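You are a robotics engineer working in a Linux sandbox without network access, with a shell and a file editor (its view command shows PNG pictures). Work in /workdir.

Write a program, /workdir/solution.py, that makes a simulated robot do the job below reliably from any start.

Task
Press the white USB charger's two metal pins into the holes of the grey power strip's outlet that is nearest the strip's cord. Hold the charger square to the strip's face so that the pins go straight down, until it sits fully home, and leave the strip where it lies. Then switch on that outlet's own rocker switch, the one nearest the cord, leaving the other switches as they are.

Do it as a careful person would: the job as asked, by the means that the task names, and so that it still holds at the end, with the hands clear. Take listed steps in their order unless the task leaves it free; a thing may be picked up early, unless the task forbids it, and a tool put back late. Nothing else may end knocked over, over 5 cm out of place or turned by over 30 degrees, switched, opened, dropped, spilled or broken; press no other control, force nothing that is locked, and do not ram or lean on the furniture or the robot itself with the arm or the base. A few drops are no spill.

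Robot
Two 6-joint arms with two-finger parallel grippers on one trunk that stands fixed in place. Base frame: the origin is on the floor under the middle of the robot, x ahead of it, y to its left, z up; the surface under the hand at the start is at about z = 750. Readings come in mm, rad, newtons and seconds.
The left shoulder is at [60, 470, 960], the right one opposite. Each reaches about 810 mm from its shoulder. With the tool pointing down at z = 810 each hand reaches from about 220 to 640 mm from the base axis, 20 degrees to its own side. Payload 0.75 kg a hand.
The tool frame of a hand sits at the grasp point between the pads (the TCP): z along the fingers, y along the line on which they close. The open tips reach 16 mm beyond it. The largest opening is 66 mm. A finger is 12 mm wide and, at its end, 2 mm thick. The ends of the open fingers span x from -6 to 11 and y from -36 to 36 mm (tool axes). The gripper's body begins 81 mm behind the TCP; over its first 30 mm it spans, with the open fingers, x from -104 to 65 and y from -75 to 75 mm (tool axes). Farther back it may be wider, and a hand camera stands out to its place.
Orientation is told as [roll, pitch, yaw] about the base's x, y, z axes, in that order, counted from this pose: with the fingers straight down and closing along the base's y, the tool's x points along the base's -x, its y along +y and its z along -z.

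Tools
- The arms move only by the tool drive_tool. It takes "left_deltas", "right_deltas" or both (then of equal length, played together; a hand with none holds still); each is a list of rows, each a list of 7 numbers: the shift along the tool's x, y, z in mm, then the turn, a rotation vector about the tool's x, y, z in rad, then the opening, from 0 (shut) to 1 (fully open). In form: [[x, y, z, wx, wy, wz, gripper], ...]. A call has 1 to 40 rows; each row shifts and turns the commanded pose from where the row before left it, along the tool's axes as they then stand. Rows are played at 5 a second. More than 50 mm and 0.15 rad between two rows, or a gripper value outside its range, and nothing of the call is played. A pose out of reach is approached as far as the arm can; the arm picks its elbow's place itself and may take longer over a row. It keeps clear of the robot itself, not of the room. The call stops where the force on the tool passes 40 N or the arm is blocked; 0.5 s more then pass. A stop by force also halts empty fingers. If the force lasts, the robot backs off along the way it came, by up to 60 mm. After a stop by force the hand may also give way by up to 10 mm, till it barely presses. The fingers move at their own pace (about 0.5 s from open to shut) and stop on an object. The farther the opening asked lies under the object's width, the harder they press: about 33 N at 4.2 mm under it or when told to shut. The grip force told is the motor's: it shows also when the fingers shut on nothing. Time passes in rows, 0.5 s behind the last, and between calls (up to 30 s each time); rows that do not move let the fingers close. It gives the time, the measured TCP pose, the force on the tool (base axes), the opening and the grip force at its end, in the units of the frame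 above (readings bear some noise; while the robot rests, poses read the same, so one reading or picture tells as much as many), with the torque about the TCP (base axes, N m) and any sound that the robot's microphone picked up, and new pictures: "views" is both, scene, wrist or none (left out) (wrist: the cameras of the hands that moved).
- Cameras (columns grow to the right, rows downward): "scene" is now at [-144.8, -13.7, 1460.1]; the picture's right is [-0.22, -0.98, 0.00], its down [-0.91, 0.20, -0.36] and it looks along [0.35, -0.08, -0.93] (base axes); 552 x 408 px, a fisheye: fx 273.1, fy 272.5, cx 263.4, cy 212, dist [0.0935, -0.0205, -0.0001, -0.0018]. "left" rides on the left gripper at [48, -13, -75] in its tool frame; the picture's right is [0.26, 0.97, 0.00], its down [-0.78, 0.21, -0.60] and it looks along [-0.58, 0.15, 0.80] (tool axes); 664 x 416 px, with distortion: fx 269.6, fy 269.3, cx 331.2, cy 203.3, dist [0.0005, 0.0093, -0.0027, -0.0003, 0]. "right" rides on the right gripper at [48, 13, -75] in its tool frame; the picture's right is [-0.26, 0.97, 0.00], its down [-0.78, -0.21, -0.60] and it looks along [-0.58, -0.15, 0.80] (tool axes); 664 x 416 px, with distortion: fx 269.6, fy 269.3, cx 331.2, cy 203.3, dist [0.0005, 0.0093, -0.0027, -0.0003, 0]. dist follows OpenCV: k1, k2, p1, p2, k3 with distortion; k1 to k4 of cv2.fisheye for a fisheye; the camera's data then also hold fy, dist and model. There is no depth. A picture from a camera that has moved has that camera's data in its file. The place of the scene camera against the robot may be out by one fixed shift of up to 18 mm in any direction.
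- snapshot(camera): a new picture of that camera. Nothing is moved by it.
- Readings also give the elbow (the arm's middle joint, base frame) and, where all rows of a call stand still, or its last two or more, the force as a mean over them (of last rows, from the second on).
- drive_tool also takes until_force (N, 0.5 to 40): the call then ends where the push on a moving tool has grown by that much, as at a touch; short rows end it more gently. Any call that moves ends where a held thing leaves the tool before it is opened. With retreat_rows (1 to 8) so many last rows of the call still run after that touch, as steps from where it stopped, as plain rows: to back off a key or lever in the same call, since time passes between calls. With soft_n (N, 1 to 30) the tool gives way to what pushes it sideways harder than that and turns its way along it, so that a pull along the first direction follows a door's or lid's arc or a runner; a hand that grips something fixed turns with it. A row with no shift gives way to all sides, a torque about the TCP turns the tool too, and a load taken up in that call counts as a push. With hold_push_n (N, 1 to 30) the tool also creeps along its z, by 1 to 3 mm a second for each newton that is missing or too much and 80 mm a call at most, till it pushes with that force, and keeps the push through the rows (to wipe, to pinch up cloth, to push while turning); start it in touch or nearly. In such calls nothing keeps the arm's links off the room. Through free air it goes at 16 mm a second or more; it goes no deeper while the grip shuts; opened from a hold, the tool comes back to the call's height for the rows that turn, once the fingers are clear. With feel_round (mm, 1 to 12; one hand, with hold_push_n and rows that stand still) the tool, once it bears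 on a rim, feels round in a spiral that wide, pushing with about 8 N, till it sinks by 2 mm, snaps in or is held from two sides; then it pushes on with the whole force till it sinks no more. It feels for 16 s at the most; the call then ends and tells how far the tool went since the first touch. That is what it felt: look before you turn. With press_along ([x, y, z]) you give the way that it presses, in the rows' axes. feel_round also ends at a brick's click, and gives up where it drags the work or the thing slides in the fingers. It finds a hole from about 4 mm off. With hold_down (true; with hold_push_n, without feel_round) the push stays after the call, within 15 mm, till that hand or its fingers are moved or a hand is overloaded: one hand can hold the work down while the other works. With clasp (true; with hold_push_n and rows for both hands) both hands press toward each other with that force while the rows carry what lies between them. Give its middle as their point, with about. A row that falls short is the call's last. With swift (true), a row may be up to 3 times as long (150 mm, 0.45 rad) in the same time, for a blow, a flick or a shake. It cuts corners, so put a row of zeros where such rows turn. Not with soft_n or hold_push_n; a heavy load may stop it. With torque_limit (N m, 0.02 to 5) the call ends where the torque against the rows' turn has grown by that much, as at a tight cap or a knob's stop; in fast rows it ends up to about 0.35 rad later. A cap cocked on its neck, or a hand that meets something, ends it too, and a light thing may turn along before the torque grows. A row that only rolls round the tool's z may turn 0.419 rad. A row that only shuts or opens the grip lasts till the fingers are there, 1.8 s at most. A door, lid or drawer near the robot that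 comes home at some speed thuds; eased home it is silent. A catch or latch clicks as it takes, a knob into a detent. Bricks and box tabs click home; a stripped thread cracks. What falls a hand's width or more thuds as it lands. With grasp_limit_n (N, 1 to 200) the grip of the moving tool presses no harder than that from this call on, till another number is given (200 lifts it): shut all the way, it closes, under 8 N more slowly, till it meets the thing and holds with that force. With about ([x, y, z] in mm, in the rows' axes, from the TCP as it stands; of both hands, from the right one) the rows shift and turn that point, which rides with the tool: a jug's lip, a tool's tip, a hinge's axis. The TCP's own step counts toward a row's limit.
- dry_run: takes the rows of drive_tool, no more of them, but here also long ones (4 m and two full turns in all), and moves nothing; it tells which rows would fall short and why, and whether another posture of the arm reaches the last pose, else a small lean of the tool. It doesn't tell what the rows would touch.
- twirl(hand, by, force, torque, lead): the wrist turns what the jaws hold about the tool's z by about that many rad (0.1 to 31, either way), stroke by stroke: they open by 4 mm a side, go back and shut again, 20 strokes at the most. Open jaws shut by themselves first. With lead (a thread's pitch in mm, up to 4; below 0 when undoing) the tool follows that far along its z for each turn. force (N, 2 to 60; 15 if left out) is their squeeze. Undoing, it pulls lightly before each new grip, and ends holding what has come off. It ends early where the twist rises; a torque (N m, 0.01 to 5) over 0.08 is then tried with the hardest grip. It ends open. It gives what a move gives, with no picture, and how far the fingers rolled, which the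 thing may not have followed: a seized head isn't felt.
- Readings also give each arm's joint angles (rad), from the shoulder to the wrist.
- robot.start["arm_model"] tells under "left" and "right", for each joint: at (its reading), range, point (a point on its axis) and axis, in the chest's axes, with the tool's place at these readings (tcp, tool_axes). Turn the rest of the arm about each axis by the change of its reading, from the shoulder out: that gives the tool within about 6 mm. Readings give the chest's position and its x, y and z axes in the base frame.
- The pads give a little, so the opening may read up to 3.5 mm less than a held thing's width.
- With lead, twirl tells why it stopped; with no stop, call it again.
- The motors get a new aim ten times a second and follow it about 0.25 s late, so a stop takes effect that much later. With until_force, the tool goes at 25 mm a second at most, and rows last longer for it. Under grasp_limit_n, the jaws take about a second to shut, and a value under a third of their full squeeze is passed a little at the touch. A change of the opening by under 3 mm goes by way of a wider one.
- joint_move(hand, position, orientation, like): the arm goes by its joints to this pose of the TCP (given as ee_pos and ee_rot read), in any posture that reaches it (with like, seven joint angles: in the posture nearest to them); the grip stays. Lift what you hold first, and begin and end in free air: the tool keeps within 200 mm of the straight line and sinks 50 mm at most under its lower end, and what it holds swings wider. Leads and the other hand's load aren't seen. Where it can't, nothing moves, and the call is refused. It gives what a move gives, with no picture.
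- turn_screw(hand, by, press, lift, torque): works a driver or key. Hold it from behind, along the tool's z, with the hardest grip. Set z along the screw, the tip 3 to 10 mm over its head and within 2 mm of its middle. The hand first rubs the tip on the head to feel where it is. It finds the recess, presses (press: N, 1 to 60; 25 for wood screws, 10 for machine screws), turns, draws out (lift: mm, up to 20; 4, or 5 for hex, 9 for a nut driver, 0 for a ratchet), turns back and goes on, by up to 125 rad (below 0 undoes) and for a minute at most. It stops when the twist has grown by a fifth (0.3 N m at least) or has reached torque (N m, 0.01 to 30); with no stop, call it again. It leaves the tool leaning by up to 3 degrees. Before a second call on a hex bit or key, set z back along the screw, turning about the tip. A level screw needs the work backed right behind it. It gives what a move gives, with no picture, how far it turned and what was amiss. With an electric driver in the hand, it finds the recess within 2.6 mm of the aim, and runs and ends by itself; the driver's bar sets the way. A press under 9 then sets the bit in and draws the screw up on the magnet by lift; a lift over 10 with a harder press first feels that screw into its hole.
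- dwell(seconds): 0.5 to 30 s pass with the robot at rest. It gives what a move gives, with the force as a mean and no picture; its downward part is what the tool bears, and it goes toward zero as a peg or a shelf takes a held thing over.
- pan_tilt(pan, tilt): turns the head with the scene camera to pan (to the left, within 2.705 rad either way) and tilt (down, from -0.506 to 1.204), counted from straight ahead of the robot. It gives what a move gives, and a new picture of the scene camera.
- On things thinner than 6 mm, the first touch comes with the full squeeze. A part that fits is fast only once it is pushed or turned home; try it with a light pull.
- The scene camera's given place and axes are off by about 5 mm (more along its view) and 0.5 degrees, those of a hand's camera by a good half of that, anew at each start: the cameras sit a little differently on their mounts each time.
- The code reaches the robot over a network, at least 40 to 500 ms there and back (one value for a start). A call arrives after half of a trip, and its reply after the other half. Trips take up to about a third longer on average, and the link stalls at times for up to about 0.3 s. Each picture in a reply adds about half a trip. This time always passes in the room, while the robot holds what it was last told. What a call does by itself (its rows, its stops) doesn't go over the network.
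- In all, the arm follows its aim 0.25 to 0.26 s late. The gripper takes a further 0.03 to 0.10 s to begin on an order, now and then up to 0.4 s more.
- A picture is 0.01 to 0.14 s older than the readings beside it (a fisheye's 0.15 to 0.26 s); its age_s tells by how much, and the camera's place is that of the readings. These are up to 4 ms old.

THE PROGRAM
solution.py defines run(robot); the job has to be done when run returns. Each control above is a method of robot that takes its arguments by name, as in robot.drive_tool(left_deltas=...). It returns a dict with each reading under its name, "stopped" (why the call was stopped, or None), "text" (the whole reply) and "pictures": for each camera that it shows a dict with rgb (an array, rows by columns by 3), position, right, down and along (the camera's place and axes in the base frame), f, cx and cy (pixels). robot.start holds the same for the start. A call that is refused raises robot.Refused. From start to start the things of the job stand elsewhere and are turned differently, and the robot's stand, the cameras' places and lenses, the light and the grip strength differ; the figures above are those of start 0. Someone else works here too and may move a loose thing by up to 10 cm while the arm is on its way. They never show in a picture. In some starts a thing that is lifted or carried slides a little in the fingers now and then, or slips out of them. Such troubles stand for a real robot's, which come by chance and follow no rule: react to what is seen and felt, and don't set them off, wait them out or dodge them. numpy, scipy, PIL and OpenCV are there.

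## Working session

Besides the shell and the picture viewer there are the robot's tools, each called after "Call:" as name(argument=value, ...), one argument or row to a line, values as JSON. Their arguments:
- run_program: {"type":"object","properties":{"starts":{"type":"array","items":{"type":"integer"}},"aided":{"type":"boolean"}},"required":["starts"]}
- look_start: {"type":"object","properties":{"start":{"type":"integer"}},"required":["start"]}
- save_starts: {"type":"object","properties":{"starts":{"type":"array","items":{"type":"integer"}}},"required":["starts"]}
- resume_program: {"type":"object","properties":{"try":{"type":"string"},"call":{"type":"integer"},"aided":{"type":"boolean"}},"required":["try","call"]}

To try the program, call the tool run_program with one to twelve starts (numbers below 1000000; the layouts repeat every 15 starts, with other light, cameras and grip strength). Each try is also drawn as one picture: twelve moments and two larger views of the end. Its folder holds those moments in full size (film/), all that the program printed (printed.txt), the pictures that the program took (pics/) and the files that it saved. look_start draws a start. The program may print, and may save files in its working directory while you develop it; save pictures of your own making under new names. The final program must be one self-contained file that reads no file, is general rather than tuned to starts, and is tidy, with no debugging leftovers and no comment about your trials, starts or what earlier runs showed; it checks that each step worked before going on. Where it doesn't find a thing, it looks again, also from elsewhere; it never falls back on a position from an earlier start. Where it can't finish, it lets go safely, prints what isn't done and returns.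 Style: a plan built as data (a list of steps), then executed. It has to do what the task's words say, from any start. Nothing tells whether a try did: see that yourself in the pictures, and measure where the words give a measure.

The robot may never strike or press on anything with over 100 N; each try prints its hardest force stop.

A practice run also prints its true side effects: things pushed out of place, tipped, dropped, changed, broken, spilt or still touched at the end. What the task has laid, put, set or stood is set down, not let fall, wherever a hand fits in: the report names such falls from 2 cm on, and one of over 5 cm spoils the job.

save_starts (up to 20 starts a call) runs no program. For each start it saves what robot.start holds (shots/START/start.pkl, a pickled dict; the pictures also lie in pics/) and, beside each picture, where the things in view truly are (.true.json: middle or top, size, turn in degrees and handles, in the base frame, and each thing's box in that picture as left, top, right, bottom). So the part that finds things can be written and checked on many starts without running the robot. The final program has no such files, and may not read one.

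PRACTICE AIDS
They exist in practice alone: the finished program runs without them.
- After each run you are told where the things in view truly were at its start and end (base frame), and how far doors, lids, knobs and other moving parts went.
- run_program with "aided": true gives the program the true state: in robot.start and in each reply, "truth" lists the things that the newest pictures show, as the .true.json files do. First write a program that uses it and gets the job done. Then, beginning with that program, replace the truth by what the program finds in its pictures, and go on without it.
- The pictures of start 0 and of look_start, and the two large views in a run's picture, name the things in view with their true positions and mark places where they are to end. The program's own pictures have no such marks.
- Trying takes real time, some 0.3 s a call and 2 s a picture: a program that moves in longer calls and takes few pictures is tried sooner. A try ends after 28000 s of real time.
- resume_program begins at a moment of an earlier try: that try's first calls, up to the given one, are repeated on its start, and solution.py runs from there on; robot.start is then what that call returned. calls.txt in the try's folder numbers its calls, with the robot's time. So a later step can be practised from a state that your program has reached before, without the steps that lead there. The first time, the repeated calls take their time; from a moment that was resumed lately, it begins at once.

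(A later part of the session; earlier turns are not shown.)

```bash
cd /workdir; sed -n 420,860p solution.py
```

```text
        steps = np.arange(0, walked[-1], 1.5 if index else 2.5)
        points = np.column_stack([np.interp(steps, walked, axis) for axis in part[hull].T])
        normals = unit(sides[np.searchsorted(walked, steps, "right") - 1][:, ::-1] * (1, -1))
        if index:
            rays = points[:, None] + unit(eye - points)[:, None] * np.arange(0, 50, 2.0)[:, None]
            clear = body_distance(rays).min(axis=1) > 0.8
            points, normals = points[clear], normals[clear]
        found.append((points, normals, np.full(len(points), index > 0)))
    return [np.concatenate(column) for column in zip(*found)]


def find_edges(picture, pixels, normals, on_pin, reach, held):
    """Offsets along the normals to the charger's edge, which were found, and which could be."""
    offsets = np.arange(-reach - 2.5, reach + 2.6, 0.25)
    lines = pixels[:, None] + normals[:, None] * offsets[:, None]
    lines = lines + np.multiply.outer((-1.2, 0, 1.2), normals[:, None, ::-1] * (1, -1))
    warm, light = (sample(image, lines).mean(axis=0) for image in (picture.warm, picture.light))
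    lit = np.clip(light / picture.DARK * 2.5 - 1.7, 0, 1)
    inside = np.where(on_pin[:, None], np.clip((warm - 0.17) / 0.3, 0, 1),
                      np.clip(warm / 0.09, 0, 1) * lit)
    drop = -4 * gaussian_filter1d(inside, 3.5, axis=1, order=1)
    drop[:, abs(offsets) > reach] = 0
    best = drop.argmax(axis=1)
    found = drop.max(axis=1) > 0.08
    if reach in FINE:
        colour = np.stack([sample(picture.rgb[..., c], lines).mean(axis=0) for c in range(3)], -1)
        slope = 4 * gaussian_filter1d(colour, 2.5, axis=1, order=1)
        strength = norm(slope) + 3 * abs(slope[..., 0] - slope[..., 2])
        strength[:, abs(offsets) > reach] = 0
        peak = strength.argmax(axis=1)
        sharp = ~on_pin & (strength.max(axis=1) > 7) & (abs(offsets[peak]) < reach)
        best, found = np.where(sharp, peak, best), found | sharp
        found &= ~on_pin | (light.min(axis=1) > picture.DARK / 2)  # on black, pins look too large
    open_view = picture.shows(pixels, 4) & (on_pin | (warm.max(axis=1) < 0.35))
    if not held:
        open_view &= sample(picture.hidden, lines[1]).max(axis=1) < 0.5
    return offsets[best], found & open_view, open_view


def fit_charger(picture, guess, slack, held=False, with_pins=True, reaches=COARSE):
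    """Draws the charger's outline onto the picture's edges; poses are in the camera's frame.

    `slack` tells how far the guess may be off along and about the charger's axes. The match tells
    which shares of the body's outline and of the pins' lie on an edge.
    """
    middle = shift(BODY_MIDDLE)
    charger, firmness = guess, np.diag(1 / np.asarray(slack, float) ** 2)
    for reach in reaches:
        if carry(charger, BODY_MIDDLE)[2] < 45 or not picture.shows(
                picture.project(carry(charger, BODY_MIDDLE))):
            return Match(guess, 0, 0)
        points, normals, on_pin = outline(picture, charger, with_pins)
        pixels = picture.project(carry(charger, points))
        offsets, found, open_view = find_edges(picture, pixels, normals, on_pin, reach, held)
        edges = pixels + normals * offsets[:, None]
        for _ in range(4):
            seen = carry(charger, points)
            misses = np.sum((edges - picture.project(seen)) * normals, axis=1)
            pull = np.column_stack([normals, -np.sum(normals * seen[:, :2], axis=1) / seen[:, 2]])
            pull = pull * picture.focal[0] / seen[:, 2:] @ charger[:3, :3]
            slopes = np.hstack([pull, np.cross(points - BODY_MIDDLE, pull)])
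            weights = found * (1 + on_pin) / (1 + (misses / (0.3 * reach)) ** 2) / reach
            strayed = pack(inv(guess @ middle) @ charger @ middle)
            step = np.linalg.solve(slopes.T * weights @ slopes + firmness,
                                   slopes.T @ (weights * misses) - firmness @ strayed)
            charger = charger @ middle @ unpack(step) @ inv(middle)
    hit = found & (abs(misses) < 1.1)
    body = hit[~on_pin].sum() / max(open_view[~on_pin].sum(), 0.6 * (~on_pin).sum())
    return Match(charger, body, hit[on_pin].sum() / max(open_view[on_pin].sum(), 8))


def merit(match):
    return match.body + 0.5 * match.pins


def slid_poses(picture, guess, axis, with_pins, span):
    """The likeliest poses to which the charger may have slid, across this axis and round it."""
    maps = np.log(picture.light + 15), picture.warm * (picture.light > picture.DARK)
    slopes = np.array([np.gradient(cv2.GaussianBlur(image, (0, 0), 1.5))[::-1] for image in maps])
    steps = np.array(list(product(np.arange(-span, span + 1, 1.5), repeat=2)))
    steps = steps @ (guess @ facing(axis, np.roll(axis, 1) + 0.1))[:3, :2].T
    found, best = [], []
    for angle in np.arange(-3 * span, 3 * span + 1, 4) * DEG:
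        turned = guess @ shift(BODY_MIDDLE) @ spin(axis, angle) @ shift(-BODY_MIDDLE)
        points, normals, on_pin = outline(picture, turned, with_pins)
        poses = shift(steps) @ turned
        pixels = np.round(picture.project(carry(poses, points))).astype(int)
        x, y = np.moveaxis(np.clip(pixels, 0, np.array(picture.light.shape[::-1]) - 1), -1, 0)
        light, warm = np.einsum("mdsp,pd->msp", slopes[..., y, x], normals) / 0.03
        scores = np.where(on_pin, np.clip(-warm / 3, 0, 1), np.minimum(np.hypot(light, warm), 1))
        found.append(poses[scores.mean(axis=1).argmax()])
        best.append(scores.mean(axis=1).max())
    peaks = np.array(best) == maximum_filter1d(best, 3)
    return [found[k] for k in {*np.argsort(best)[-3:], *np.argsort(best * peaks)[-span // 4:]}]


def refit_charger(picture, guess, axis, slack, held=False, with_pins=True):
    """Fits the charger where it was, or else where it may have slid to."""
    match = fit_charger(picture, guess, slack, held, with_pins, FINE)
    if match.body > 0.85 and (match.pins > 0.6 or not with_pins):
        return match
    slid = slid_poses(picture, guess, axis, with_pins, 24 if held else 12)
    others = [fit_charger(picture, other, slack, held, with_pins, FINE) for other in slid]
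    return max(match, *others, key=merit)


def colour_score(picture, charger):
    """How well the colours inside the charger's outline bear out this pose (camera's frame)."""
    body, *pins = (picture.project(carry(charger, part[::5])) for part in PARTS)
    body = picture.cover(body) > 0
    pins = (picture.cover(pins[0]) | picture.cover(pins[1])) > 0
    if inv(charger)[2, 3] > 0:
        pins &= ~body
    score = 0.0
    for mask, level, weight in ((body & ~pins, 0.05, 1), (pins, 0.25, 5)):
        warm = picture.warm[mask][picture.light[mask] > picture.DARK]
        score += weight * np.clip(warm / level - 1, -1, 1).sum()
    return score


def resting_slack(up, tilt, height):
    upright = abs(up) > 0.7
    return np.concatenate([np.where(upright, height, 20), np.where(upright, 0.5, tilt)])


def sight_plugged(picture, strip, play):
    """Best match for the charger standing in the outlet, at any depth and either way round."""
    slack = (play, play, 5, 0.02, 0.02, 0.01)
    return max((fit_charger(picture, strip @ seat @ shift(height * Z), slack, with_pins=False,
                            reaches=FINE)
                for seat, height in product(SEATS, np.arange(0, PIN_LENGTH, 2))), key=merit)


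def sight_charger(picture, near, supports):
    """Pose of the charger that lies on one of the supporting levels near that place, or None."""
    mask = (picture.warm > 0.06) & (picture.light > picture.DARK)
    found = []
    for blob in blobs(cv2.morphologyEx(mask.astype(np.uint8), cv2.MORPH_OPEN, disc(9))):
        pixel = blob.mean(axis=0)[None]
        middle = picture.on_level(pixel, supports[0] + 19)[0]
        area = len(blob) * (carry(inv(picture.place), middle)[2] / picture.focal[0]) ** 2
        if 700 < area < 5000 and norm(middle[:2] - near[:2]) < 130:
            found.append((norm(middle[:2] - near[:2]), pixel))
    for _, pixel in sorted(found, key=lambda item: item[0])[:3]:
        tried = []
        for level, up in product(supports, (*UPS, PROPPED)):
            middle = picture.on_level(pixel, level + middle_height(up))[0]
            guesses = inv(picture.place) @ resting(up, middle, np.arange(0, 360, 12) * DEG)
            scores = [colour_score(picture, guess) for guess in guesses]
            tried += [(fit_charger(picture, guesses[k], resting_slack(up, 0.02, 1.0)), up)
                      for k in np.argsort(scores)[-3:]]
        tried = sorted(tried, key=lambda item: -merit(item[0]))[:5]
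        matches = [refit_charger(picture, match.pose, up, resting_slack(up, 0.02, 1.0))
                   for match, up in tried]
        if max(map(merit, matches)) < 1.0:
            matches += [fit_charger(picture, match.pose, (20, 20, 20, 0.5, 0.5, 0.5))
                        for match in matches]
        best = max(matches, key=merit)
        if best.body > 0.6:
            other = best.pose @ shift(BODY_MIDDLE) @ SEATS[1] @ shift(-BODY_MIDDLE)
            up = (picture.place @ other)[2, :3]
            turned = refit_charger(picture, other, up, resting_slack(up, 0.02, 1.0))
            best = max(best, turned, key=merit)
        if best.body > 0.6 and best.pins > 0.4:
            return picture.place @ best.pose
    return None


# ---------------------------------------------------------------- the table from above

def on_table(picture, level, cell=4):
    """A grid over the work area on that level, and its pixels."""
    (x0, y0), (x1, y1) = WORK_AREA
    x, y = np.meshgrid(np.arange(x0, x1, cell), np.arange(y0, y1, cell), indexing="ij")
    grid = np.stack([x, y, np.full(x.shape, level)], axis=-1).astype(float)
    return grid, picture.see(grid)


def patches(picture, mask, level):
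    """Middle, width and length of each patch of a mask, laid out on that level."""
    grid, pixels = on_table(picture, level)
    laid = cv2.morphologyEx((sample(mask.astype(np.float32), pixels) > 0.5).astype(np.uint8),
                            cv2.MORPH_OPEN, disc(4))
    for blob in blobs(laid):
        points = grid[blob[:, 1], blob[:, 0]]
        yield (points.mean(axis=0), *np.sqrt(12 * abs(np.linalg.eigvalsh(np.cov(points[:, :2].T)))))


def strip_mask(scene):
    warm, pink = cv2.blur(scene.warm, (3, 3)), cv2.blur(scene.pink, (3, 3))
    return (warm - 2 * pink > 0.07) & (pink < -0.025) & (scene.light > scene.DARK)


def spot_strips(scene, level):
    """Rough middles of the patches in the scene picture that may be the strip, likeliest first."""
    fits = [(abs(width - 75) + abs(length - 320) / 3, middle)
            for middle, width, length in patches(scene, strip_mask(scene), level)
            if width > 35 and length > 150]
    return [middle for _, middle in sorted(fits, key=lambda fit: fit[0])]


def spot_chargers(scene, level):
    """The same for the charger."""
    ground = cv2.medianBlur(np.clip(scene.warm * 500 + 128, 0, 255).astype(np.uint8), 41)
    warm = scene.warm - (ground - 128.0) / 500
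    fits = []
    for middle, width, length in patches(scene, (warm > 0.055) & (scene.light > scene.DARK), level):
        inside, around = (scene.see(circle(middle, radius)) for radius in (8, 50))
        if 15 < width and length < 90 and np.median(sample(warm, inside)) < 0.3:
            crowded = np.mean(sample(scene.warm, around) > 0.07)
            fits.append((abs(width - 42) + abs(length - 52) / 2 + 60 * crowded, middle))
    return [middle for _, middle in sorted(fits, key=lambda fit: fit[0])]


def scene_error(scene, strip):
    """By how much the scene picture shows the strip away from where it lies."""
    votes = (strip_mask(scene) - 0.5) * (scene.light > scene.DARK)
    corners = carry(strip, box_corners(STRIP_BOX))
    errors = np.array(list(product(range(-30, 31, 2), range(-30, 31, 2), [0])))
    scores = [votes[scene.cover(scene.see(corners + error)) > 0].sum() for error in errors]
    return errors[np.argmax(scores)]


class Room:
    """What the hands must keep clear of: table, platform, strip and the clutter on the table."""

    CELL = 4
    LAYERS = ((0, 4), (14, 40), (56, 145))  # what may reach the first height is given the second

    def __init__(self):
        self.table, self.strip, self.charger, self.clutter = TABLE_Z, None, None, []

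    def bare(self):
        """The same room without the charger."""
        room = copy(self)
        room.charger = None
        return room

    def map_clutter(self, scene, charger=None):
        """Takes whatever is not bare table, strip or charger in the scene picture for clutter."""
        warm, pink = cv2.blur(scene.warm, (3, 3)), cv2.blur(scene.pink, (3, 3))
        odd = (abs(warm - 2 * pink) > 0.075) | (abs(warm) > 0.13) | (scene.light < scene.DARK)
        for blob in blobs(scene.light < scene.DARK):
            if 200 < len(blob) < 3000:  # a dark frame may hide a lighter inside
                odd |= scene.cover(blob) > 0
        known = [] if self.strip is None else [carry(self.strip, box_corners(STRIP_BOX))]
        known += [] if charger is None else [carry(charger, CHARGER_POINTS)]
        for points in known:
            odd &= cv2.dilate(scene.cover(scene.see(points)), disc(13)) == 0
        odd = cv2.morphologyEx(odd.astype(np.uint8), cv2.MORPH_OPEN, disc(2))
        bulky = cv2.morphologyEx(odd, cv2.MORPH_OPEN, disc(7))
        self.clutter = []
        for least, height in self.LAYERS:
            filled = True
            for z in np.linspace(0, least, 5):
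                grid, pixels = on_table(scene, self.table + z, self.CELL)
                filled &= sample((bulky if least else odd).astype(np.float32), pixels) > 0.5
            filled &= grid[..., 0] > PLATFORM_BOX[1][0] + 84  # nearer, the platform hides the table
            for blob in blobs(filled):
                filled[blob[:, 1], blob[:, 0]] = len(blob) > least * 0.6
            if filled.any():
                self.clutter.append((height, distance_transform_edt(~filled) * self.CELL))

    def distance(self, points, with_table=True):
        """Distance of points from the nearest obstacle."""
        height = points[..., 2] - self.table
        nearest = box_distance(points, PLATFORM_BOX)
        if with_table:
            nearest = np.minimum(nearest, height)
        if self.strip is not None:
            local = carry(inv(self.strip), points)
            for box in (STRIP_BOX, ROCKERS_BOX, CORD_BOX):
                nearest = np.minimum(nearest, box_distance(local, box))
        if self.charger is not None:
            nearest = np.minimum(nearest, body_distance(carry(inv(self.charger), points)))
        for top, beside in self.clutter:
            cells = np.round((points[..., :2] - WORK_AREA[0]) / self.CELL).astype(int)
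            inside = np.clip(cells, 0, np.array(beside.shape) - 1)
            sideways = beside[inside[..., 0], inside[..., 1]] + norm(cells - inside) * self.CELL
            nearest = np.minimum(nearest, np.hypot(sideways, np.maximum(height - top, 0)) - 3)
        return nearest


# ---------------------------------------------------------------- the arms

def hand_points(gap):
    """Points on the hand's hull in the tool frame, for this opening (or for each of several)."""
    fingers = np.array([(x, side * depth, z, side / 2) for z, back, front, thickness in FINGER
                        for side in (-1, 1)
                        for x, depth in ((0, thickness), *product((back, front), (0, thickness)))])
    rail = product((-22, 22), (-76, -40, 0, 40, 76), (-81, -104), [0])
    camera = product((42, 66), (-24, 24), (-74, -97), [0])
    motor = product((-105, -65), (-26, 26), (-102, -135), [0])
    wrist = product((-32, 32), (-28, 28), (-150, -220), [0])
    points = np.vstack([fingers, *rail, *camera, *motor, *wrist])
    return points[:, :3] + np.multiply.outer(gap, np.outer(points[:, 3], Y))


class Arm:
    """One arm: its kinematics, its calibration and its motion.

    Joint vectors are motor readings; the links truly stand at these plus `offsets`.
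    """

    LOW = np.array([-3.054, -1.815, 0.38, -3.054, -1.832, -3.054])
    HIGH = np.array([3.054, 1.221, 3.106, 3.054, 2.199, 3.054])
    UPPER_ARM, FOREARM, HAND = np.array([60, 0, 300.0]), 300.0, 199.8
    STRETCHED = 1.05  # with the elbow straighter than this, friction alone may trip the force stop
    STIFFNESS = np.array([130, 130, 130, 65, 65, 65]) * 1e3  # N mm / rad
    LEVER = np.array([500, 550, 400, 150, 200, 40.0])  # about how many mm a joint moves the work

    def __init__(self, robot, name):
        self.robot, self.name = robot, name
        self.sign = 1 if name == "right" else -1
        self.shoulder = np.add(robot.start["chest position"], (60, -470 * self.sign, 0))
        self.offsets, self.extra_lag = np.zeros(6), np.zeros((2, 6))
        self.tone, self.opening = None, 1.0
        self.adrift = False  # whether a row out of reach has left the commanded pose unknown
        self.note(robot.start)
        self.aim, self.lag = self.joints, self.usual_lag(self.joints)
        self.mount = inv(self.forward(self.joints)) @ camera_place(robot.start["pictures"][name])
        self.given_mount = self.mount

    # kinematics

    def elbow(self, joints):
        q = np.moveaxis(joints, -1, 0)
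        return (shift(self.shoulder) @ spin(Z, self.sign * q[0]) @ spin(Y, q[1])
                @ shift(self.UPPER_ARM) @ spin(Y, q[2]))

    def forward(self, joints):
        q = np.moveaxis(joints, -1, 0)
        return (self.elbow(joints) @ shift(self.FOREARM * Z) @ spin(Z, self.sign * q[3])
                @ spin(Y, q[4]) @ spin(Z, self.sign * q[5]) @ shift(self.HAND * Z))

    def inverse(self, tools):
        """Joints for each pose, with the wrist bent either way (second last axis)."""
        wrist = carry(tools, -self.HAND * Z) - self.shoulder
        upper, crook = norm(self.UPPER_ARM), np.arctan2(*self.UPPER_ARM[::2])
        cosine = (norm(wrist) ** 2 - upper ** 2 - self.FOREARM ** 2) / (2 * upper * self.FOREARM)
        bend = np.arccos(np.clip(cosine, -1, 1))
        waist = np.arctan2(wrist[..., 1], wrist[..., 0])
        lean = (np.arctan2(norm(wrist[..., :2]), wrist[..., 2])
                - np.arctan2(self.FOREARM * np.sin(bend), upper + self.FOREARM * np.cos(bend)))
        rest = spin(Y, -lean - bend) @ spin(Z, -waist) @ tools
        return np.stack([np.stack([
            self.sign * waist, lean - crook, bend + crook,
            self.sign * np.arctan2(way * rest[..., 1, 2], way * rest[..., 0, 2]),
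            way * np.arccos(np.clip(rest[..., 2, 2], -1, 1)),
            self.sign * np.arctan2(way * rest[..., 2, 1], -way * rest[..., 2, 0])], axis=-1)
            for way in (1, -1)], axis=-2)

    def postures(self, tools):
        return self.inverse(tools) - self.offsets

    def play_left(self, joints):
        """Angle by which the joints are from the nearest end of their range."""
        return np.minimum(joints - self.LOW, self.HIGH - joints).min(axis=-1)

    def tool_at(self, joints):
        return self.forward(joints + self.offsets)

    @property
    def tool(self):
        return self.tool_at(self.joints)

    def stretch(self, joints):
        """How far the wrist is out from the shoulder: 0 drawn in, about 1 at full reach."""
        wrist = carry(self.forward(joints), -self.HAND * Z) - self.shoulder
        return np.maximum(norm(wrist[..., :2]) / 300 - 1, 0)

    def usual_lag(self, joints):
        """By how much friction keeps each joint behind its command, turning down and turning up."""
        drawn_in = 1e-3 * np.array([(-2.5, -12, -10, -4, -4, -3), (2.5, 14, 7, 4, 6, 3)])
        loaded = np.outer((-0.036, -0.01), np.eye(6)[1]) + self.extra_lag
        return drawn_in + np.multiply.outer(self.stretch(joints), loaded)

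    def strain(self, joints, point, force):
        """How far the commands must lead the joints to exert this force at a point of the tool."""
        moved = carry(self.tool_at(joints + 1e-4 * np.eye(6)), point)
        return (moved - carry(self.tool_at(joints), point)) @ force / 1e-4 / self.STIFFNESS

    def clearance(self, room, joints, gap, with_table=True):
        """Room that hand and forearm have to spare, beyond a margin that grows from the TCP."""
        hull, tools = hand_points(gap), self.tool_at(joints)
        hand = room.distance(carry(tools, hull), with_table) - 1.5 - 0.07 * norm(hull)
        forearm = carry(self.elbow(joints + self.offsets), np.outer((100, 170, 240, 300), Z))
        return np.minimum(hand.min(axis=-1), room.distance(forearm).min(axis=-1) - 55)

    def effort(self, room, tools, gap, rise=0.0):
        """How cramped the arm is at each pose and this far above it (infinite: it can't be there).

        Also gives the joints for the upper pose.
        """
        low, high = self.postures(tools), self.postures(shift(rise * Z) @ tools)
        play = np.minimum(self.play_left(low), self.play_left(high)) - 0.04
        play = np.minimum(play, np.minimum(abs(low[..., 4]), abs(high[..., 4])) - 0.12)
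        play = np.where(abs(low - high).max(axis=-1) < 0.7, play, -1)
        way = (np.minimum(play, 0.2) - 0.005 * abs(low[..., 3])).argmax(axis=-1)
        index = (*np.indices(way.shape), way)
        low, high, play = low[index], high[index], play[index]
        effort, good, gap = np.full(play.shape, np.inf), play > 0, np.broadcast_to(gap, play.shape)
        good[good] = self.clearance(room, low[good], gap[good]) > 0
        straight = np.maximum(self.STRETCHED - low[good][:, 2], 0)
        effort[good] = (0.1 / (play[good] + 0.03) + (straight / 0.25) ** 2
                        + 6 / (self.clearance(room, low[good], gap[good], with_table=False) + 2))
        return effort, high

    # readings

    def note(self, reply):
        self.reply = reply
        rotation = Rotation.from_euler("xyz", reply[self.name + "_ee_rot"]).as_matrix()
        read = pose(rotation * (-1, 1, -1), reply[self.name + "_ee_pos"])
        coarse = np.delete(reply[self.name + "_joint angles"], 2)
        fine = min(self.inverse(read), key=lambda joints: norm(joints - coarse))
        self.joints = fine if abs(fine - coarse).max() < 0.03 else coarse
        self.gap = reply[self.name + "_finger_gap"]

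    def look(self):
        self.drive(np.zeros((1, 6)), views="wrist")
        picture = Picture(self.reply["pictures"][self.name], self.tool @ self.mount, self.tone)
        picture.mask_fingers(self.mount, max(self.gap, 1.0))
        self.tone = picture.tone
        return picture

    # motion

    def drive(self, rows, **options):
        """Plays these rows; tells why they fell short, if they did."""
        rows = [[*map(float, row), self.opening] for row in rows]
        self.note(self.robot.drive_tool(**{self.name + "_deltas": rows}, **options))
        stopped = self.reply["stopped"]
        if not stopped and "out of reach" in self.reply["text"]:
            stopped, self.adrift = "out of reach", True
        if stopped:
            self.aim = self.joints
        return stopped

    def settle(self):
        """Makes the pose in which the tool stands the commanded one."""
```

```bash
cd /workdir; sed -n 860,1290p solution.py
```

```text
        """Makes the pose in which the tool stands the commanded one."""
        position, orientation, like = (self.reply[self.name + reading]
                                       for reading in ("_ee_pos", "_ee_rot", "_joint angles"))
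        with suppress(self.robot.Refused):
            self.note(self.robot.joint_move(hand=self.name, position=position,
                                            orientation=orientation, like=like))
            self.aim, self.adrift = self.joints, False

    def rows_along(self, path):
        """Rows that command these joint vectors one after the other, split where too long."""
        steps = [self.aim]
        for joints in path:
            distance, angle = apart(self.forward(steps[-1]), self.forward(joints))
            count = int(max(distance / 42, angle / 0.135)) + 1
            steps += list(np.linspace(steps[-1], joints, count + 1)[1:])
        tools = self.forward(np.array(steps))
        return pack(inv(tools[:-1]) @ tools[1:])

    def follow(self, path, pressing=False):
        """Commands these joint vectors; tells False if that was cut short in a harmless way.

        Harmless are a force stop while pressing or with the arm stretched, and a row out of reach
        while pressing or as the wrist passes through straight, where the calls are kept short.
        """
        if self.adrift:
            self.settle()
        rows = self.rows_along([*path, path[-1]])
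        straight = abs(np.array(path)[:, 4]).min() < 0.12
        for part in np.array_split(rows, np.ceil(len(rows) / (8 if straight else 40))):
            stopped = self.drive(part)
            if stopped:
                if ("force" in stopped and (pressing or self.joints[2] < self.STRETCHED)
                        or "reach" in stopped and (pressing or straight)):
                    return False
                raise Trouble(f"the {self.name} arm fell short: {stopped}")
        self.aim = path[-1]
        distance, angle = apart(self.forward(self.aim), self.forward(self.joints))
        if distance > 70 or angle > 10 * DEG:
            self.aim = self.joints
            raise Trouble(f"the {self.name} arm is not where it was sent")
        return True

    def set_gap(self, gap):
        self.opening = gap / FULL_GAP
        self.drive(np.zeros((3, 6)))

    def at_heights(self, path, heights):
        """The path with the shoulder turned so that the TCP keeps to these heights."""
        path = path.copy()
        for _ in range(4):
            places = self.tool_at(path)[:, :3, 3]
            reach = np.maximum(norm(places[:, :2] - self.shoulder[:2]), 150)
            path[:, 1] = np.minimum(path[:, 1] + (places[:, 2] - heights) / reach, self.HIGH[1])
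        return path

    def way_to(self, room, goal, load):
        """Joints for each row of the lowest roomy way, else of the roomiest clear one, or None."""
        ends = np.array([self.joints, goal])
        levels = self.tool_at(ends)[:, 2, 3]
        share, best, most = np.linspace(0, 1, 161), None, -np.inf
        for rise in (None, 0, 25, 50, 80, 120, 170, 230):
            if rise is None:
                along, heights = share, np.interp(share, (0, 1), levels)
            else:
                along = np.interp(share, (0.2, 0.8), (0, 1))
                top = levels.max() + rise
                heights = np.interp(share, (0, 0.2, 0.8, 1), (levels[0], top, top, levels[1]))
            path = self.at_heights(ends[0] + np.outer(along, ends[1] - ends[0]), heights)
            tools = self.tool_at(path)
            spare = self.clearance(room, path, max(self.gap, self.opening * FULL_GAP))
            if load is not None:
                spare = np.minimum(spare, room.distance(carry(tools, load)).min(axis=1))
            distance, angle = apart(tools[:-1], tools[1:])
            swing = abs(np.diff(path, axis=0)).max(axis=1)
            time = np.cumsum([0, *np.maximum(distance / 28, np.maximum(angle, swing) / 0.11)])
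            growing = np.minimum(spare[0] + 3 * time, spare[-1] + 3 * (time[-1] - time))
            surplus = min(np.min(spare - np.minimum(growing - 3, 18)), 0)
            if surplus > most + 1 and np.all(spare > np.minimum(growing - 9, 3)):
                ticks = np.linspace(0, time[-1], int(time[-1] * 1.25) + 3)
                best = np.column_stack([np.interp(ticks, time, joint) for joint in path.T])
                most = surplus
                if surplus == 0:
                    break
        return best

    def travel(self, room, goal, load=None):
        """Goes to these joints, keeping clear; `load` holds points of what is carried."""
        for _ in range(4):
            path = self.way_to(room, goal, load)
            if path is None:
                self.rise(30)
                continue
            way = np.clip(np.diff(path, axis=0) / 0.004, -1, 1)
            down, up = np.moveaxis(self.usual_lag(path[1:]), 1, 0)
            if self.follow(path[1:] + (up + down + way * (up - down)) / 2):
                miss = np.clip(path[-1] - self.joints, -0.015, 0.015)
                self.extra_lag += 0.5 * self.stretch(goal) * miss * (way[-1] == [[-1], [1]])
                self.lag = self.usual_lag(goal)
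                return
        raise Trouble(f"the {self.name} arm finds no clear way")

    def hover(self, room, tool, gap, rise, load=None):
        """Goes to so far above a pose, in a posture from which it can come straight down to it."""
        effort, joints = self.effort(room, tool[None], gap, rise)
        if effort[0] == np.inf:
            raise Trouble(f"there is no room for the {self.name} hand there")
        self.travel(room, joints[0], load)

    def line(self, target, stride):
        """Joint vectors along the straight way to a pose, in the present posture."""
        six = pack(inv(self.tool) @ target)
        count = int(max(norm(six[:3]) / stride, norm(six[3:]) / 0.05)) + 1
        tools = self.tool @ unpack(np.outer(np.arange(1, count + 1) / count, six))
        path = [self.joints]
        for choices in self.postures(tools):
            path.append(min(choices, key=lambda joints: norm(joints - path[-1])))
        path = np.array(path)
        if self.play_left(path[-1]) < -0.02 or abs(np.diff(path, axis=0)).max() > 0.6:
            raise Trouble(f"the {self.name} arm can't reach there")
        return path[1:]

    def glide(self, target, within=1.0, tries=5, stride=6):
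        """Goes straight to a pose; each joint's command leads by what its friction holds back."""
        for _ in range(tries):
            start, path = self.joints, self.line(target, stride)
            miss = path[-1] - start
            live = abs(miss) * self.LEVER > within / 3
            side, joints = (miss > 0).astype(int), np.arange(6)
            if not self.follow(np.where(live, path + self.lag[side, joints],
                                        start + self.lag.mean(axis=0))):
                continue
            usual = np.diff(self.usual_lag(start), axis=0)[0]
            stuck = (self.joints - start) / np.where(live, miss, 1) < 0.25
            seen = self.aim - self.joints + stuck * np.sign(miss) * 0.03 * usual
            seen = np.clip(seen, -1.2 * usual - 0.02, 1.2 * usual + 0.02)
            span = np.clip((seen - self.lag[1 - side, joints]) * np.sign(miss),
                           0.5 * usual, 1.5 * usual)
            self.lag[side[live], joints[live]] = seen[live]
            self.lag[1 - side[live], joints[live]] = (seen - np.sign(miss) * span)[live]
            distance = norm((self.tool - target)[:3, 3] * (1, 1, 0.6))
            angle = apart(self.tool, target)[1]
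            if distance < within and angle < within * DEG:
                return

    def bear(self, target, point, force):
        """Goes straight toward a pose, set to bear down with this force at a point of the tool."""
        path = self.line(target, 1.5)
        way = np.clip((path[-1] - self.joints) * self.LEVER / 0.5, -1, 1)
        down, up = self.lag
        path += (up + down + way * (up - down)) / 2 + self.strain(self.joints, point, -force * Z)
        return self.follow([*path, path[-1], path[-1]], pressing=True)

    def press(self, target, point, most, force=0.0):
        """Presses a point of the tool down toward where the target pose has it.

        The force is raised wherever the point stalls, up to `most`, but little more once something
        has snapped home. Tells whether that was heard.
        """
        snapped = False
        for _ in range(20):
            height = (carry(self.tool, point) - carry(target, point))[2]
            went_on = self.bear(shift(max(height - 3, 0) * Z) @ target, point, force)
            left = (carry(self.tool, point) - carry(target, point))[2]
            if "heard: snap" in self.reply["text"]:
                snapped, most = True, min(most, max(force, 6))
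            stalled = height - left < 0.8
            if not went_on or left < -1.5 or stalled and force >= most:
                break
            if stalled:
                force = min(force + (1.5 if force < 3 else 3), most)
        return snapped

    def ease(self):
        """Takes the force off, staying in place."""
        slack = self.joints + self.lag.mean(axis=0)
        self.follow(np.linspace(self.aim, slack, 4)[1:], pressing=True)

    def rise(self, height):
        self.glide(shift(height * Z) @ self.tool, within=6, tries=3)

    def views(self, room, points, elevations, distances):
        """Joints from which the camera sees all these points beyond the fingertips."""
        around, up, away, roll = np.array(list(product(
            np.arange(0, 360, 20) * DEG, np.array(elevations) * DEG, distances,
            np.arange(-80, 81, 20) * DEG))).T
        sight = -np.column_stack([np.cos(around) * np.cos(up), np.sin(around) * np.cos(up),
                                  np.sin(up)])
        level = np.column_stack([np.sin(around), -np.cos(around), 0 * around])
        aimed = facing(self.mount[:3, :3] @ (0, -0.42, 1), Y)
        tools = (shift(points.mean(axis=0) - sight * away[:, None]) @ facing(sight, level)
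                 @ spin(Z, roll) @ inv(aimed) @ shift(-self.mount[:3, 3]))
        seen = carry(inv(tools @ self.mount), points)
        framed = abs(seen[..., :2] / seen[..., 2:] - (0, -0.42)) < (0.9, 0.26)
        tools = tools[framed.all(axis=(1, 2))]
        effort, joints = self.effort(room, tools, FULL_GAP)
        good = (effort < np.inf) & (joints[:, 4] > 0)
        good[good] = self.clearance(room, joints[good], FULL_GAP) > 25
        easiest = np.argsort(effort[good])
        return joints[good][easiest[:max(np.sum(effort[good] < 1.2), 20)]]


def calibrate(arms, records, strip):
    """Fits joint offsets and camera mounts to views of the strip; gives its pose and the misfit."""
    def unfold(values):
        for arm, own in zip(arms, values[4:].reshape(-1, 12)):
            arm.offsets, arm.mount = own[:6], arm.given_mount @ unpack(own[6:])
        return flat_pose(*values[:4])

    rough = np.diag([0.7] * 3 + [0.2 * DEG] * 3) ** 2
    weights = [np.linalg.cholesky(np.linalg.inv(seen.spread + rough)).T for _, _, seen in records]
    usual = np.tile([1.5 * DEG] * 3 + [3 * DEG] * 3 + [3, 3, 6] + [0.4 * DEG] * 3, len(arms))

    def misses(values):
        lying = unfold(values)
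        views = [weight @ pack(inv(arm.tool_at(joints) @ arm.mount @ seen.pose) @ lying)
                 for (arm, joints, seen), weight in zip(records, weights)]
        height = (values[2] - TABLE_Z - STRIP_HEIGHT) / 3
        return np.concatenate([*views, values[4:] / usual, [height]])

    start = np.concatenate([strip[:3, 3], [heading_of(strip)], np.zeros(12 * len(arms))])
    fit = least_squares(misses, start, x_scale="jac")
    return unfold(fit.x), norm(fit.fun[:6 * len(records)].reshape(-1, 6)).max()


# ---------------------------------------------------------------- choosing grasps

Hold = namedtuple("Hold", "tool gap drawback")  # the tool's pose is told in the charger frame
Move = namedtuple("Move", "arm hold place")

LIFT = 50.0
HOVER = 25.0
SEAT_DRAWBACKS = np.array([0, 8.0])


def plug_holds():
    """Holds that lean so far that the hand can turn the pins down and its camera sees them."""
    return [Hold(shift(22 * Z) @ facing(-np.sin(lean * DEG) * Y - np.cos(lean * DEG) * Z, X),
                 2 * BODY_HALF[0] + spare, abs(lean - 49) / 15 + (26 - spare) / 10)
            for lean, spare in product((40, 45, 50, 55), (26, 14))]


def carry_holds(skews=((0, 0),), backs=(6,), spares=(26,)):
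    """Holds across either pair of the body's sides; skews turn them about the tool's x and z."""
    holds = []
    for closing, (lean, twist), back, spare in product((X, -X, Y, -Y), skews, backs, spares):
        skew = turn((lean * DEG, 0, twist * DEG))
        drawback = np.hypot(lean, twist) / 6 + (back - 6) / 6 + (26 - spare) / 10
        if spare > 20 or lean == twist == 0:
            square = facing(spin(closing, np.arange(0, 360, 15) * DEG)[:, :3, 2], closing)
            holds += [Hold(tool, 2 * abs(closing) @ BODY_HALF + spare, drawback)
                      for tool in shift(BODY_MIDDLE) @ square @ skew @ shift(-back * Z)]
    return holds


PLUG_HOLDS = plug_holds()
PLAIN_HOLDS = carry_holds()
CARRY_HOLDS = carry_holds(product((0, -12, 12, -22, 22), (0, -15, 15)), (6, 12, 18), (26, 14))


def grasp_efforts(arm, room, chargers, holds):
    """The arm's effort with each hold (rows) on each resting charger (columns)."""
    tools, gaps, drawbacks = (np.array(column) for column in zip(*holds))
    rising = np.einsum("cj,hjk->hck", chargers[:, 2, :3], tools[:, :3, 1:3])
    pairs = np.argwhere((abs(rising[..., 0]) < 0.4) & (rising[..., 1] < -0.4))
    efforts = np.full((len(holds), len(chargers)), np.inf)
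    for begin in range(0, len(pairs), 4000):
        h, c = pairs[begin:begin + 4000].T
        efforts[h, c] = arm.effort(room, chargers[c] @ tools[h], gaps[h], LIFT)[0] + drawbacks[h]
    return efforts


def seat_efforts(arm, room, tool):
    """The arm's effort at the outlet for each seat; `tool` is told in the charger frame."""
    tools = room.strip @ SEATS @ tool
    return arm.effort(room, tools, 2 * BODY_HALF[0] + 20, PIN_LENGTH + HOVER)[0] + SEAT_DRAWBACKS


def plug_efforts(arms, room, chargers, holds):
    """Effort of bringing each charger (last axis) to the outlet, by arm and hold."""
    efforts = np.full((len(arms), len(holds), len(chargers)), np.inf)
    for arm, own in zip(arms, efforts):
        seats = np.array([[seat_efforts(arm, room, hold.tool).min()] for hold in holds])
        if seats.min() < np.inf:
            own[:] = grasp_efforts(arm, room, chargers, holds) + seats
    return efforts


def free_places(room, ups, step):
    """Poses in which the charger can be laid on bare table."""
    spots = np.array(list(product(range(270, 640, step), range(-210, 330, step), [room.table])))
    spots = spots[room.distance(spots, with_table=False) > 45]
    return np.concatenate([resting(up, (spots + middle_height(up) * Z)[:, None],
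                                   np.arange(0, 360, 15) * DEG).reshape(-1, 4, 4) for up in ups])


def shunning(holds, failed):
    """The holds, with more drawback for those that are like the ones that failed."""
    tools = np.array([hold.tool for hold in holds])
    likeness = sum((np.exp(-apart(tools, hold.tool)[1] / (6 * DEG)) for hold in failed),
                   np.zeros(len(holds)))
    return [hold._replace(drawback=hold.drawback + like / 2) for hold, like in zip(holds, likeness)]


def plan_move(arms, room, charger, failed):
    """The next move: to the outlet (no place), or to a place from which that is easier."""
    plugs, carries = shunning(PLUG_HOLDS, failed), shunning(CARRY_HOLDS, failed)
    direct = plug_efforts(arms, room, charger[None], plugs)[..., 0]
    arm, hold = np.unravel_index(direct.argmin(), direct.shape)
    best, least = Move(arms[arm], plugs[hold], None), direct.min()
    for ups, step, detours in ((UPS[:1], 30, 0), (UPS, 55, 3)):
        if least < (np.inf if detours else 6):
            return best
        places = free_places(room, ups, step)
        rest = plug_efforts(arms, room, places, plugs).min(axis=(0, 1)) + 2
        if detours:
            lays = np.vstack([grasp_efforts(arm, room, places, PLAIN_HOLDS) for arm in arms])
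            for _ in range(detours):
                onward = (lays + rest).min(axis=1, keepdims=True)
                rest = np.minimum(rest, (lays + onward).min(axis=0) + 5)
        distance, angle = apart(charger, places)
        rest = rest + distance / 500 + angle / 10
        places, rest = places[rest < np.inf], rest[rest < np.inf]
        for arm in arms:
            picks = grasp_efforts(arm, room, charger[None], carries)[:, 0]
            for k in np.argsort(picks)[:20]:
                if picks[k] + rest.min(initial=np.inf) < least:
                    totals = picks[k] + grasp_efforts(arm, room, places, [carries[k]])[0] + rest
                    if totals.min() < least:
                        best, least = Move(arm, carries[k], places[totals.argmin()]), totals.min()
    if least == np.inf:
        raise Trouble("neither hand can get at the charger")
    return best


def plan_return(arm, room, hold, charger):
    """Where to lay back a charger that was taken from this pose: there, or on the table near by."""
    places = free_places(room, UPS, 40)
    if carry(charger, CHARGER_POINTS)[:, 2].min() < room.table + 5:
        places = np.concatenate([charger[None], places])
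    distance, angle = apart(charger, places)
    efforts = grasp_efforts(arm, room, places, [hold])[0] + distance / 60 + angle
    if efforts.min() == np.inf:
        raise Trouble("there is no place to lay the charger back")
    return places[efforts.argmin()]


def plan_poke(arms, room, target, normal, steepest):
    """Arm, tool pose and point of the shut fingertips with which to press on a spot of a face."""
    lean, around, roll = np.array(list(product(
        np.arange(0, steepest + 1, 10), range(0, 360, 15), range(0, 360, 30)))).T * DEG
    tools = spin(Z, around) @ spin(Y, lean) @ spin(Z, roll) @ facing(-Z, Y)
    z, back, front, thickness = FINGER[0]
    corners = box_corners(((back, -thickness, z), (front, thickness, z)))
    weights = np.exp(-carry(tools, corners) @ normal)
    points = weights @ corners / weights.sum(axis=1, keepdims=True)
    tools = shift(target) @ tools @ shift(-points)
    efforts = np.array([arm.effort(room, shift(9 * Z) @ tools, 0.0, LIFT)[0] for arm in arms])
    efforts += (lean / (35 * DEG)) ** 2
    if body_distance(carry(inv(room.charger), target)) > 3:
        beside = body_distance(carry(inv(room.charger) @ tools, hand_points(0.0))).min(axis=1)
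        efforts += np.where(beside > 4, 10 / np.maximum(beside - 2, 2), np.inf)
    arm, k = np.unravel_index(efforts.argmin(), efforts.shape)
    if efforts[arm, k] == np.inf:
        raise Trouble("neither hand can press there")
    return arms[arm], tools[k], points[k]


# ---------------------------------------------------------------- the job

SEARCH_PLACES = [np.array([x, y, TABLE_Z + 20.0]) for x in (420, 560, 290) for y in (0, -170, 170)]
FIRM_DEPTH = 5.0  # with its pins this deep in the outlet, the charger stands by itself


def spread_out(views, count, first):
    """So many of these joint vectors, as unlike each other as can be, in a short order."""
    chosen = [views[norm(views - first).argmin()]]
    while len(chosen) < count:
        unlike = norm((views[:, None] - chosen) * (3, 3, 3, 1, 2, 0.7)).min(axis=1)
        chosen.append(views[unlike.argmax()])
    tour = [chosen.pop(0)]
    while chosen:
        tour.append(chosen.pop(norm(np.array(chosen) - tour[-1]).argmin()))
    return tour


def square_round(place, half):
    return place + box_corners(((-half, -half, 0), (half, half, 0)))


class Job:
    """The steps of the plan, and what they have found out so far."""

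    def __init__(self, robot):
        self.robot, self.room = robot, Room()
        self.arms = [Arm(robot, name) for name in ("left", "right")]
        self.arms_out = list(self.arms)
        self.calibrated = False
        self.charger = None  # pose in which it last rested
        self.grip = None  # pose of the held charger in the tool frame
        self.move = self.seat = None
        self.outlet = None  # the strip's pose as the plugging hand sees it
        self.sunk = 0.0  # depth of the held charger's pins in the outlet
        self.failed_holds, self.misses = [], 0

    @property
    def face(self):
        return self.room.table + STRIP_HEIGHT

    @property
    def home(self):
        """Where the charger is steered to; after a miss, a little to either side."""
        return self.outlet @ SEATS[self.seat] @ shift((0, 1.5, -1.5)[self.misses % 3] * Y)

    def depth(self, charger):
        """How deep the pins of a charger at this pose are in the outlet's holes."""
        tips = carry(inv(self.room.strip) @ charger, PIN_TIPS)
        return -tips[:, 2].max() if norm(tips[:, :2].mean(axis=0)) < 4 else 0

    def plugged_in(self):
        return self.grip is None and self.depth(self.charger) > 1

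    def is_calibrated(self):
        return self.calibrated

    # clearing the view

    def free_hand(self):
        """Leaves a held charger in the outlet if its pins are well in, else lays it back."""
        arm, hold, _ = self.move
        arm.ease()
        if self.holding() and self.depth(arm.tool @ self.grip) < FIRM_DEPTH:
```

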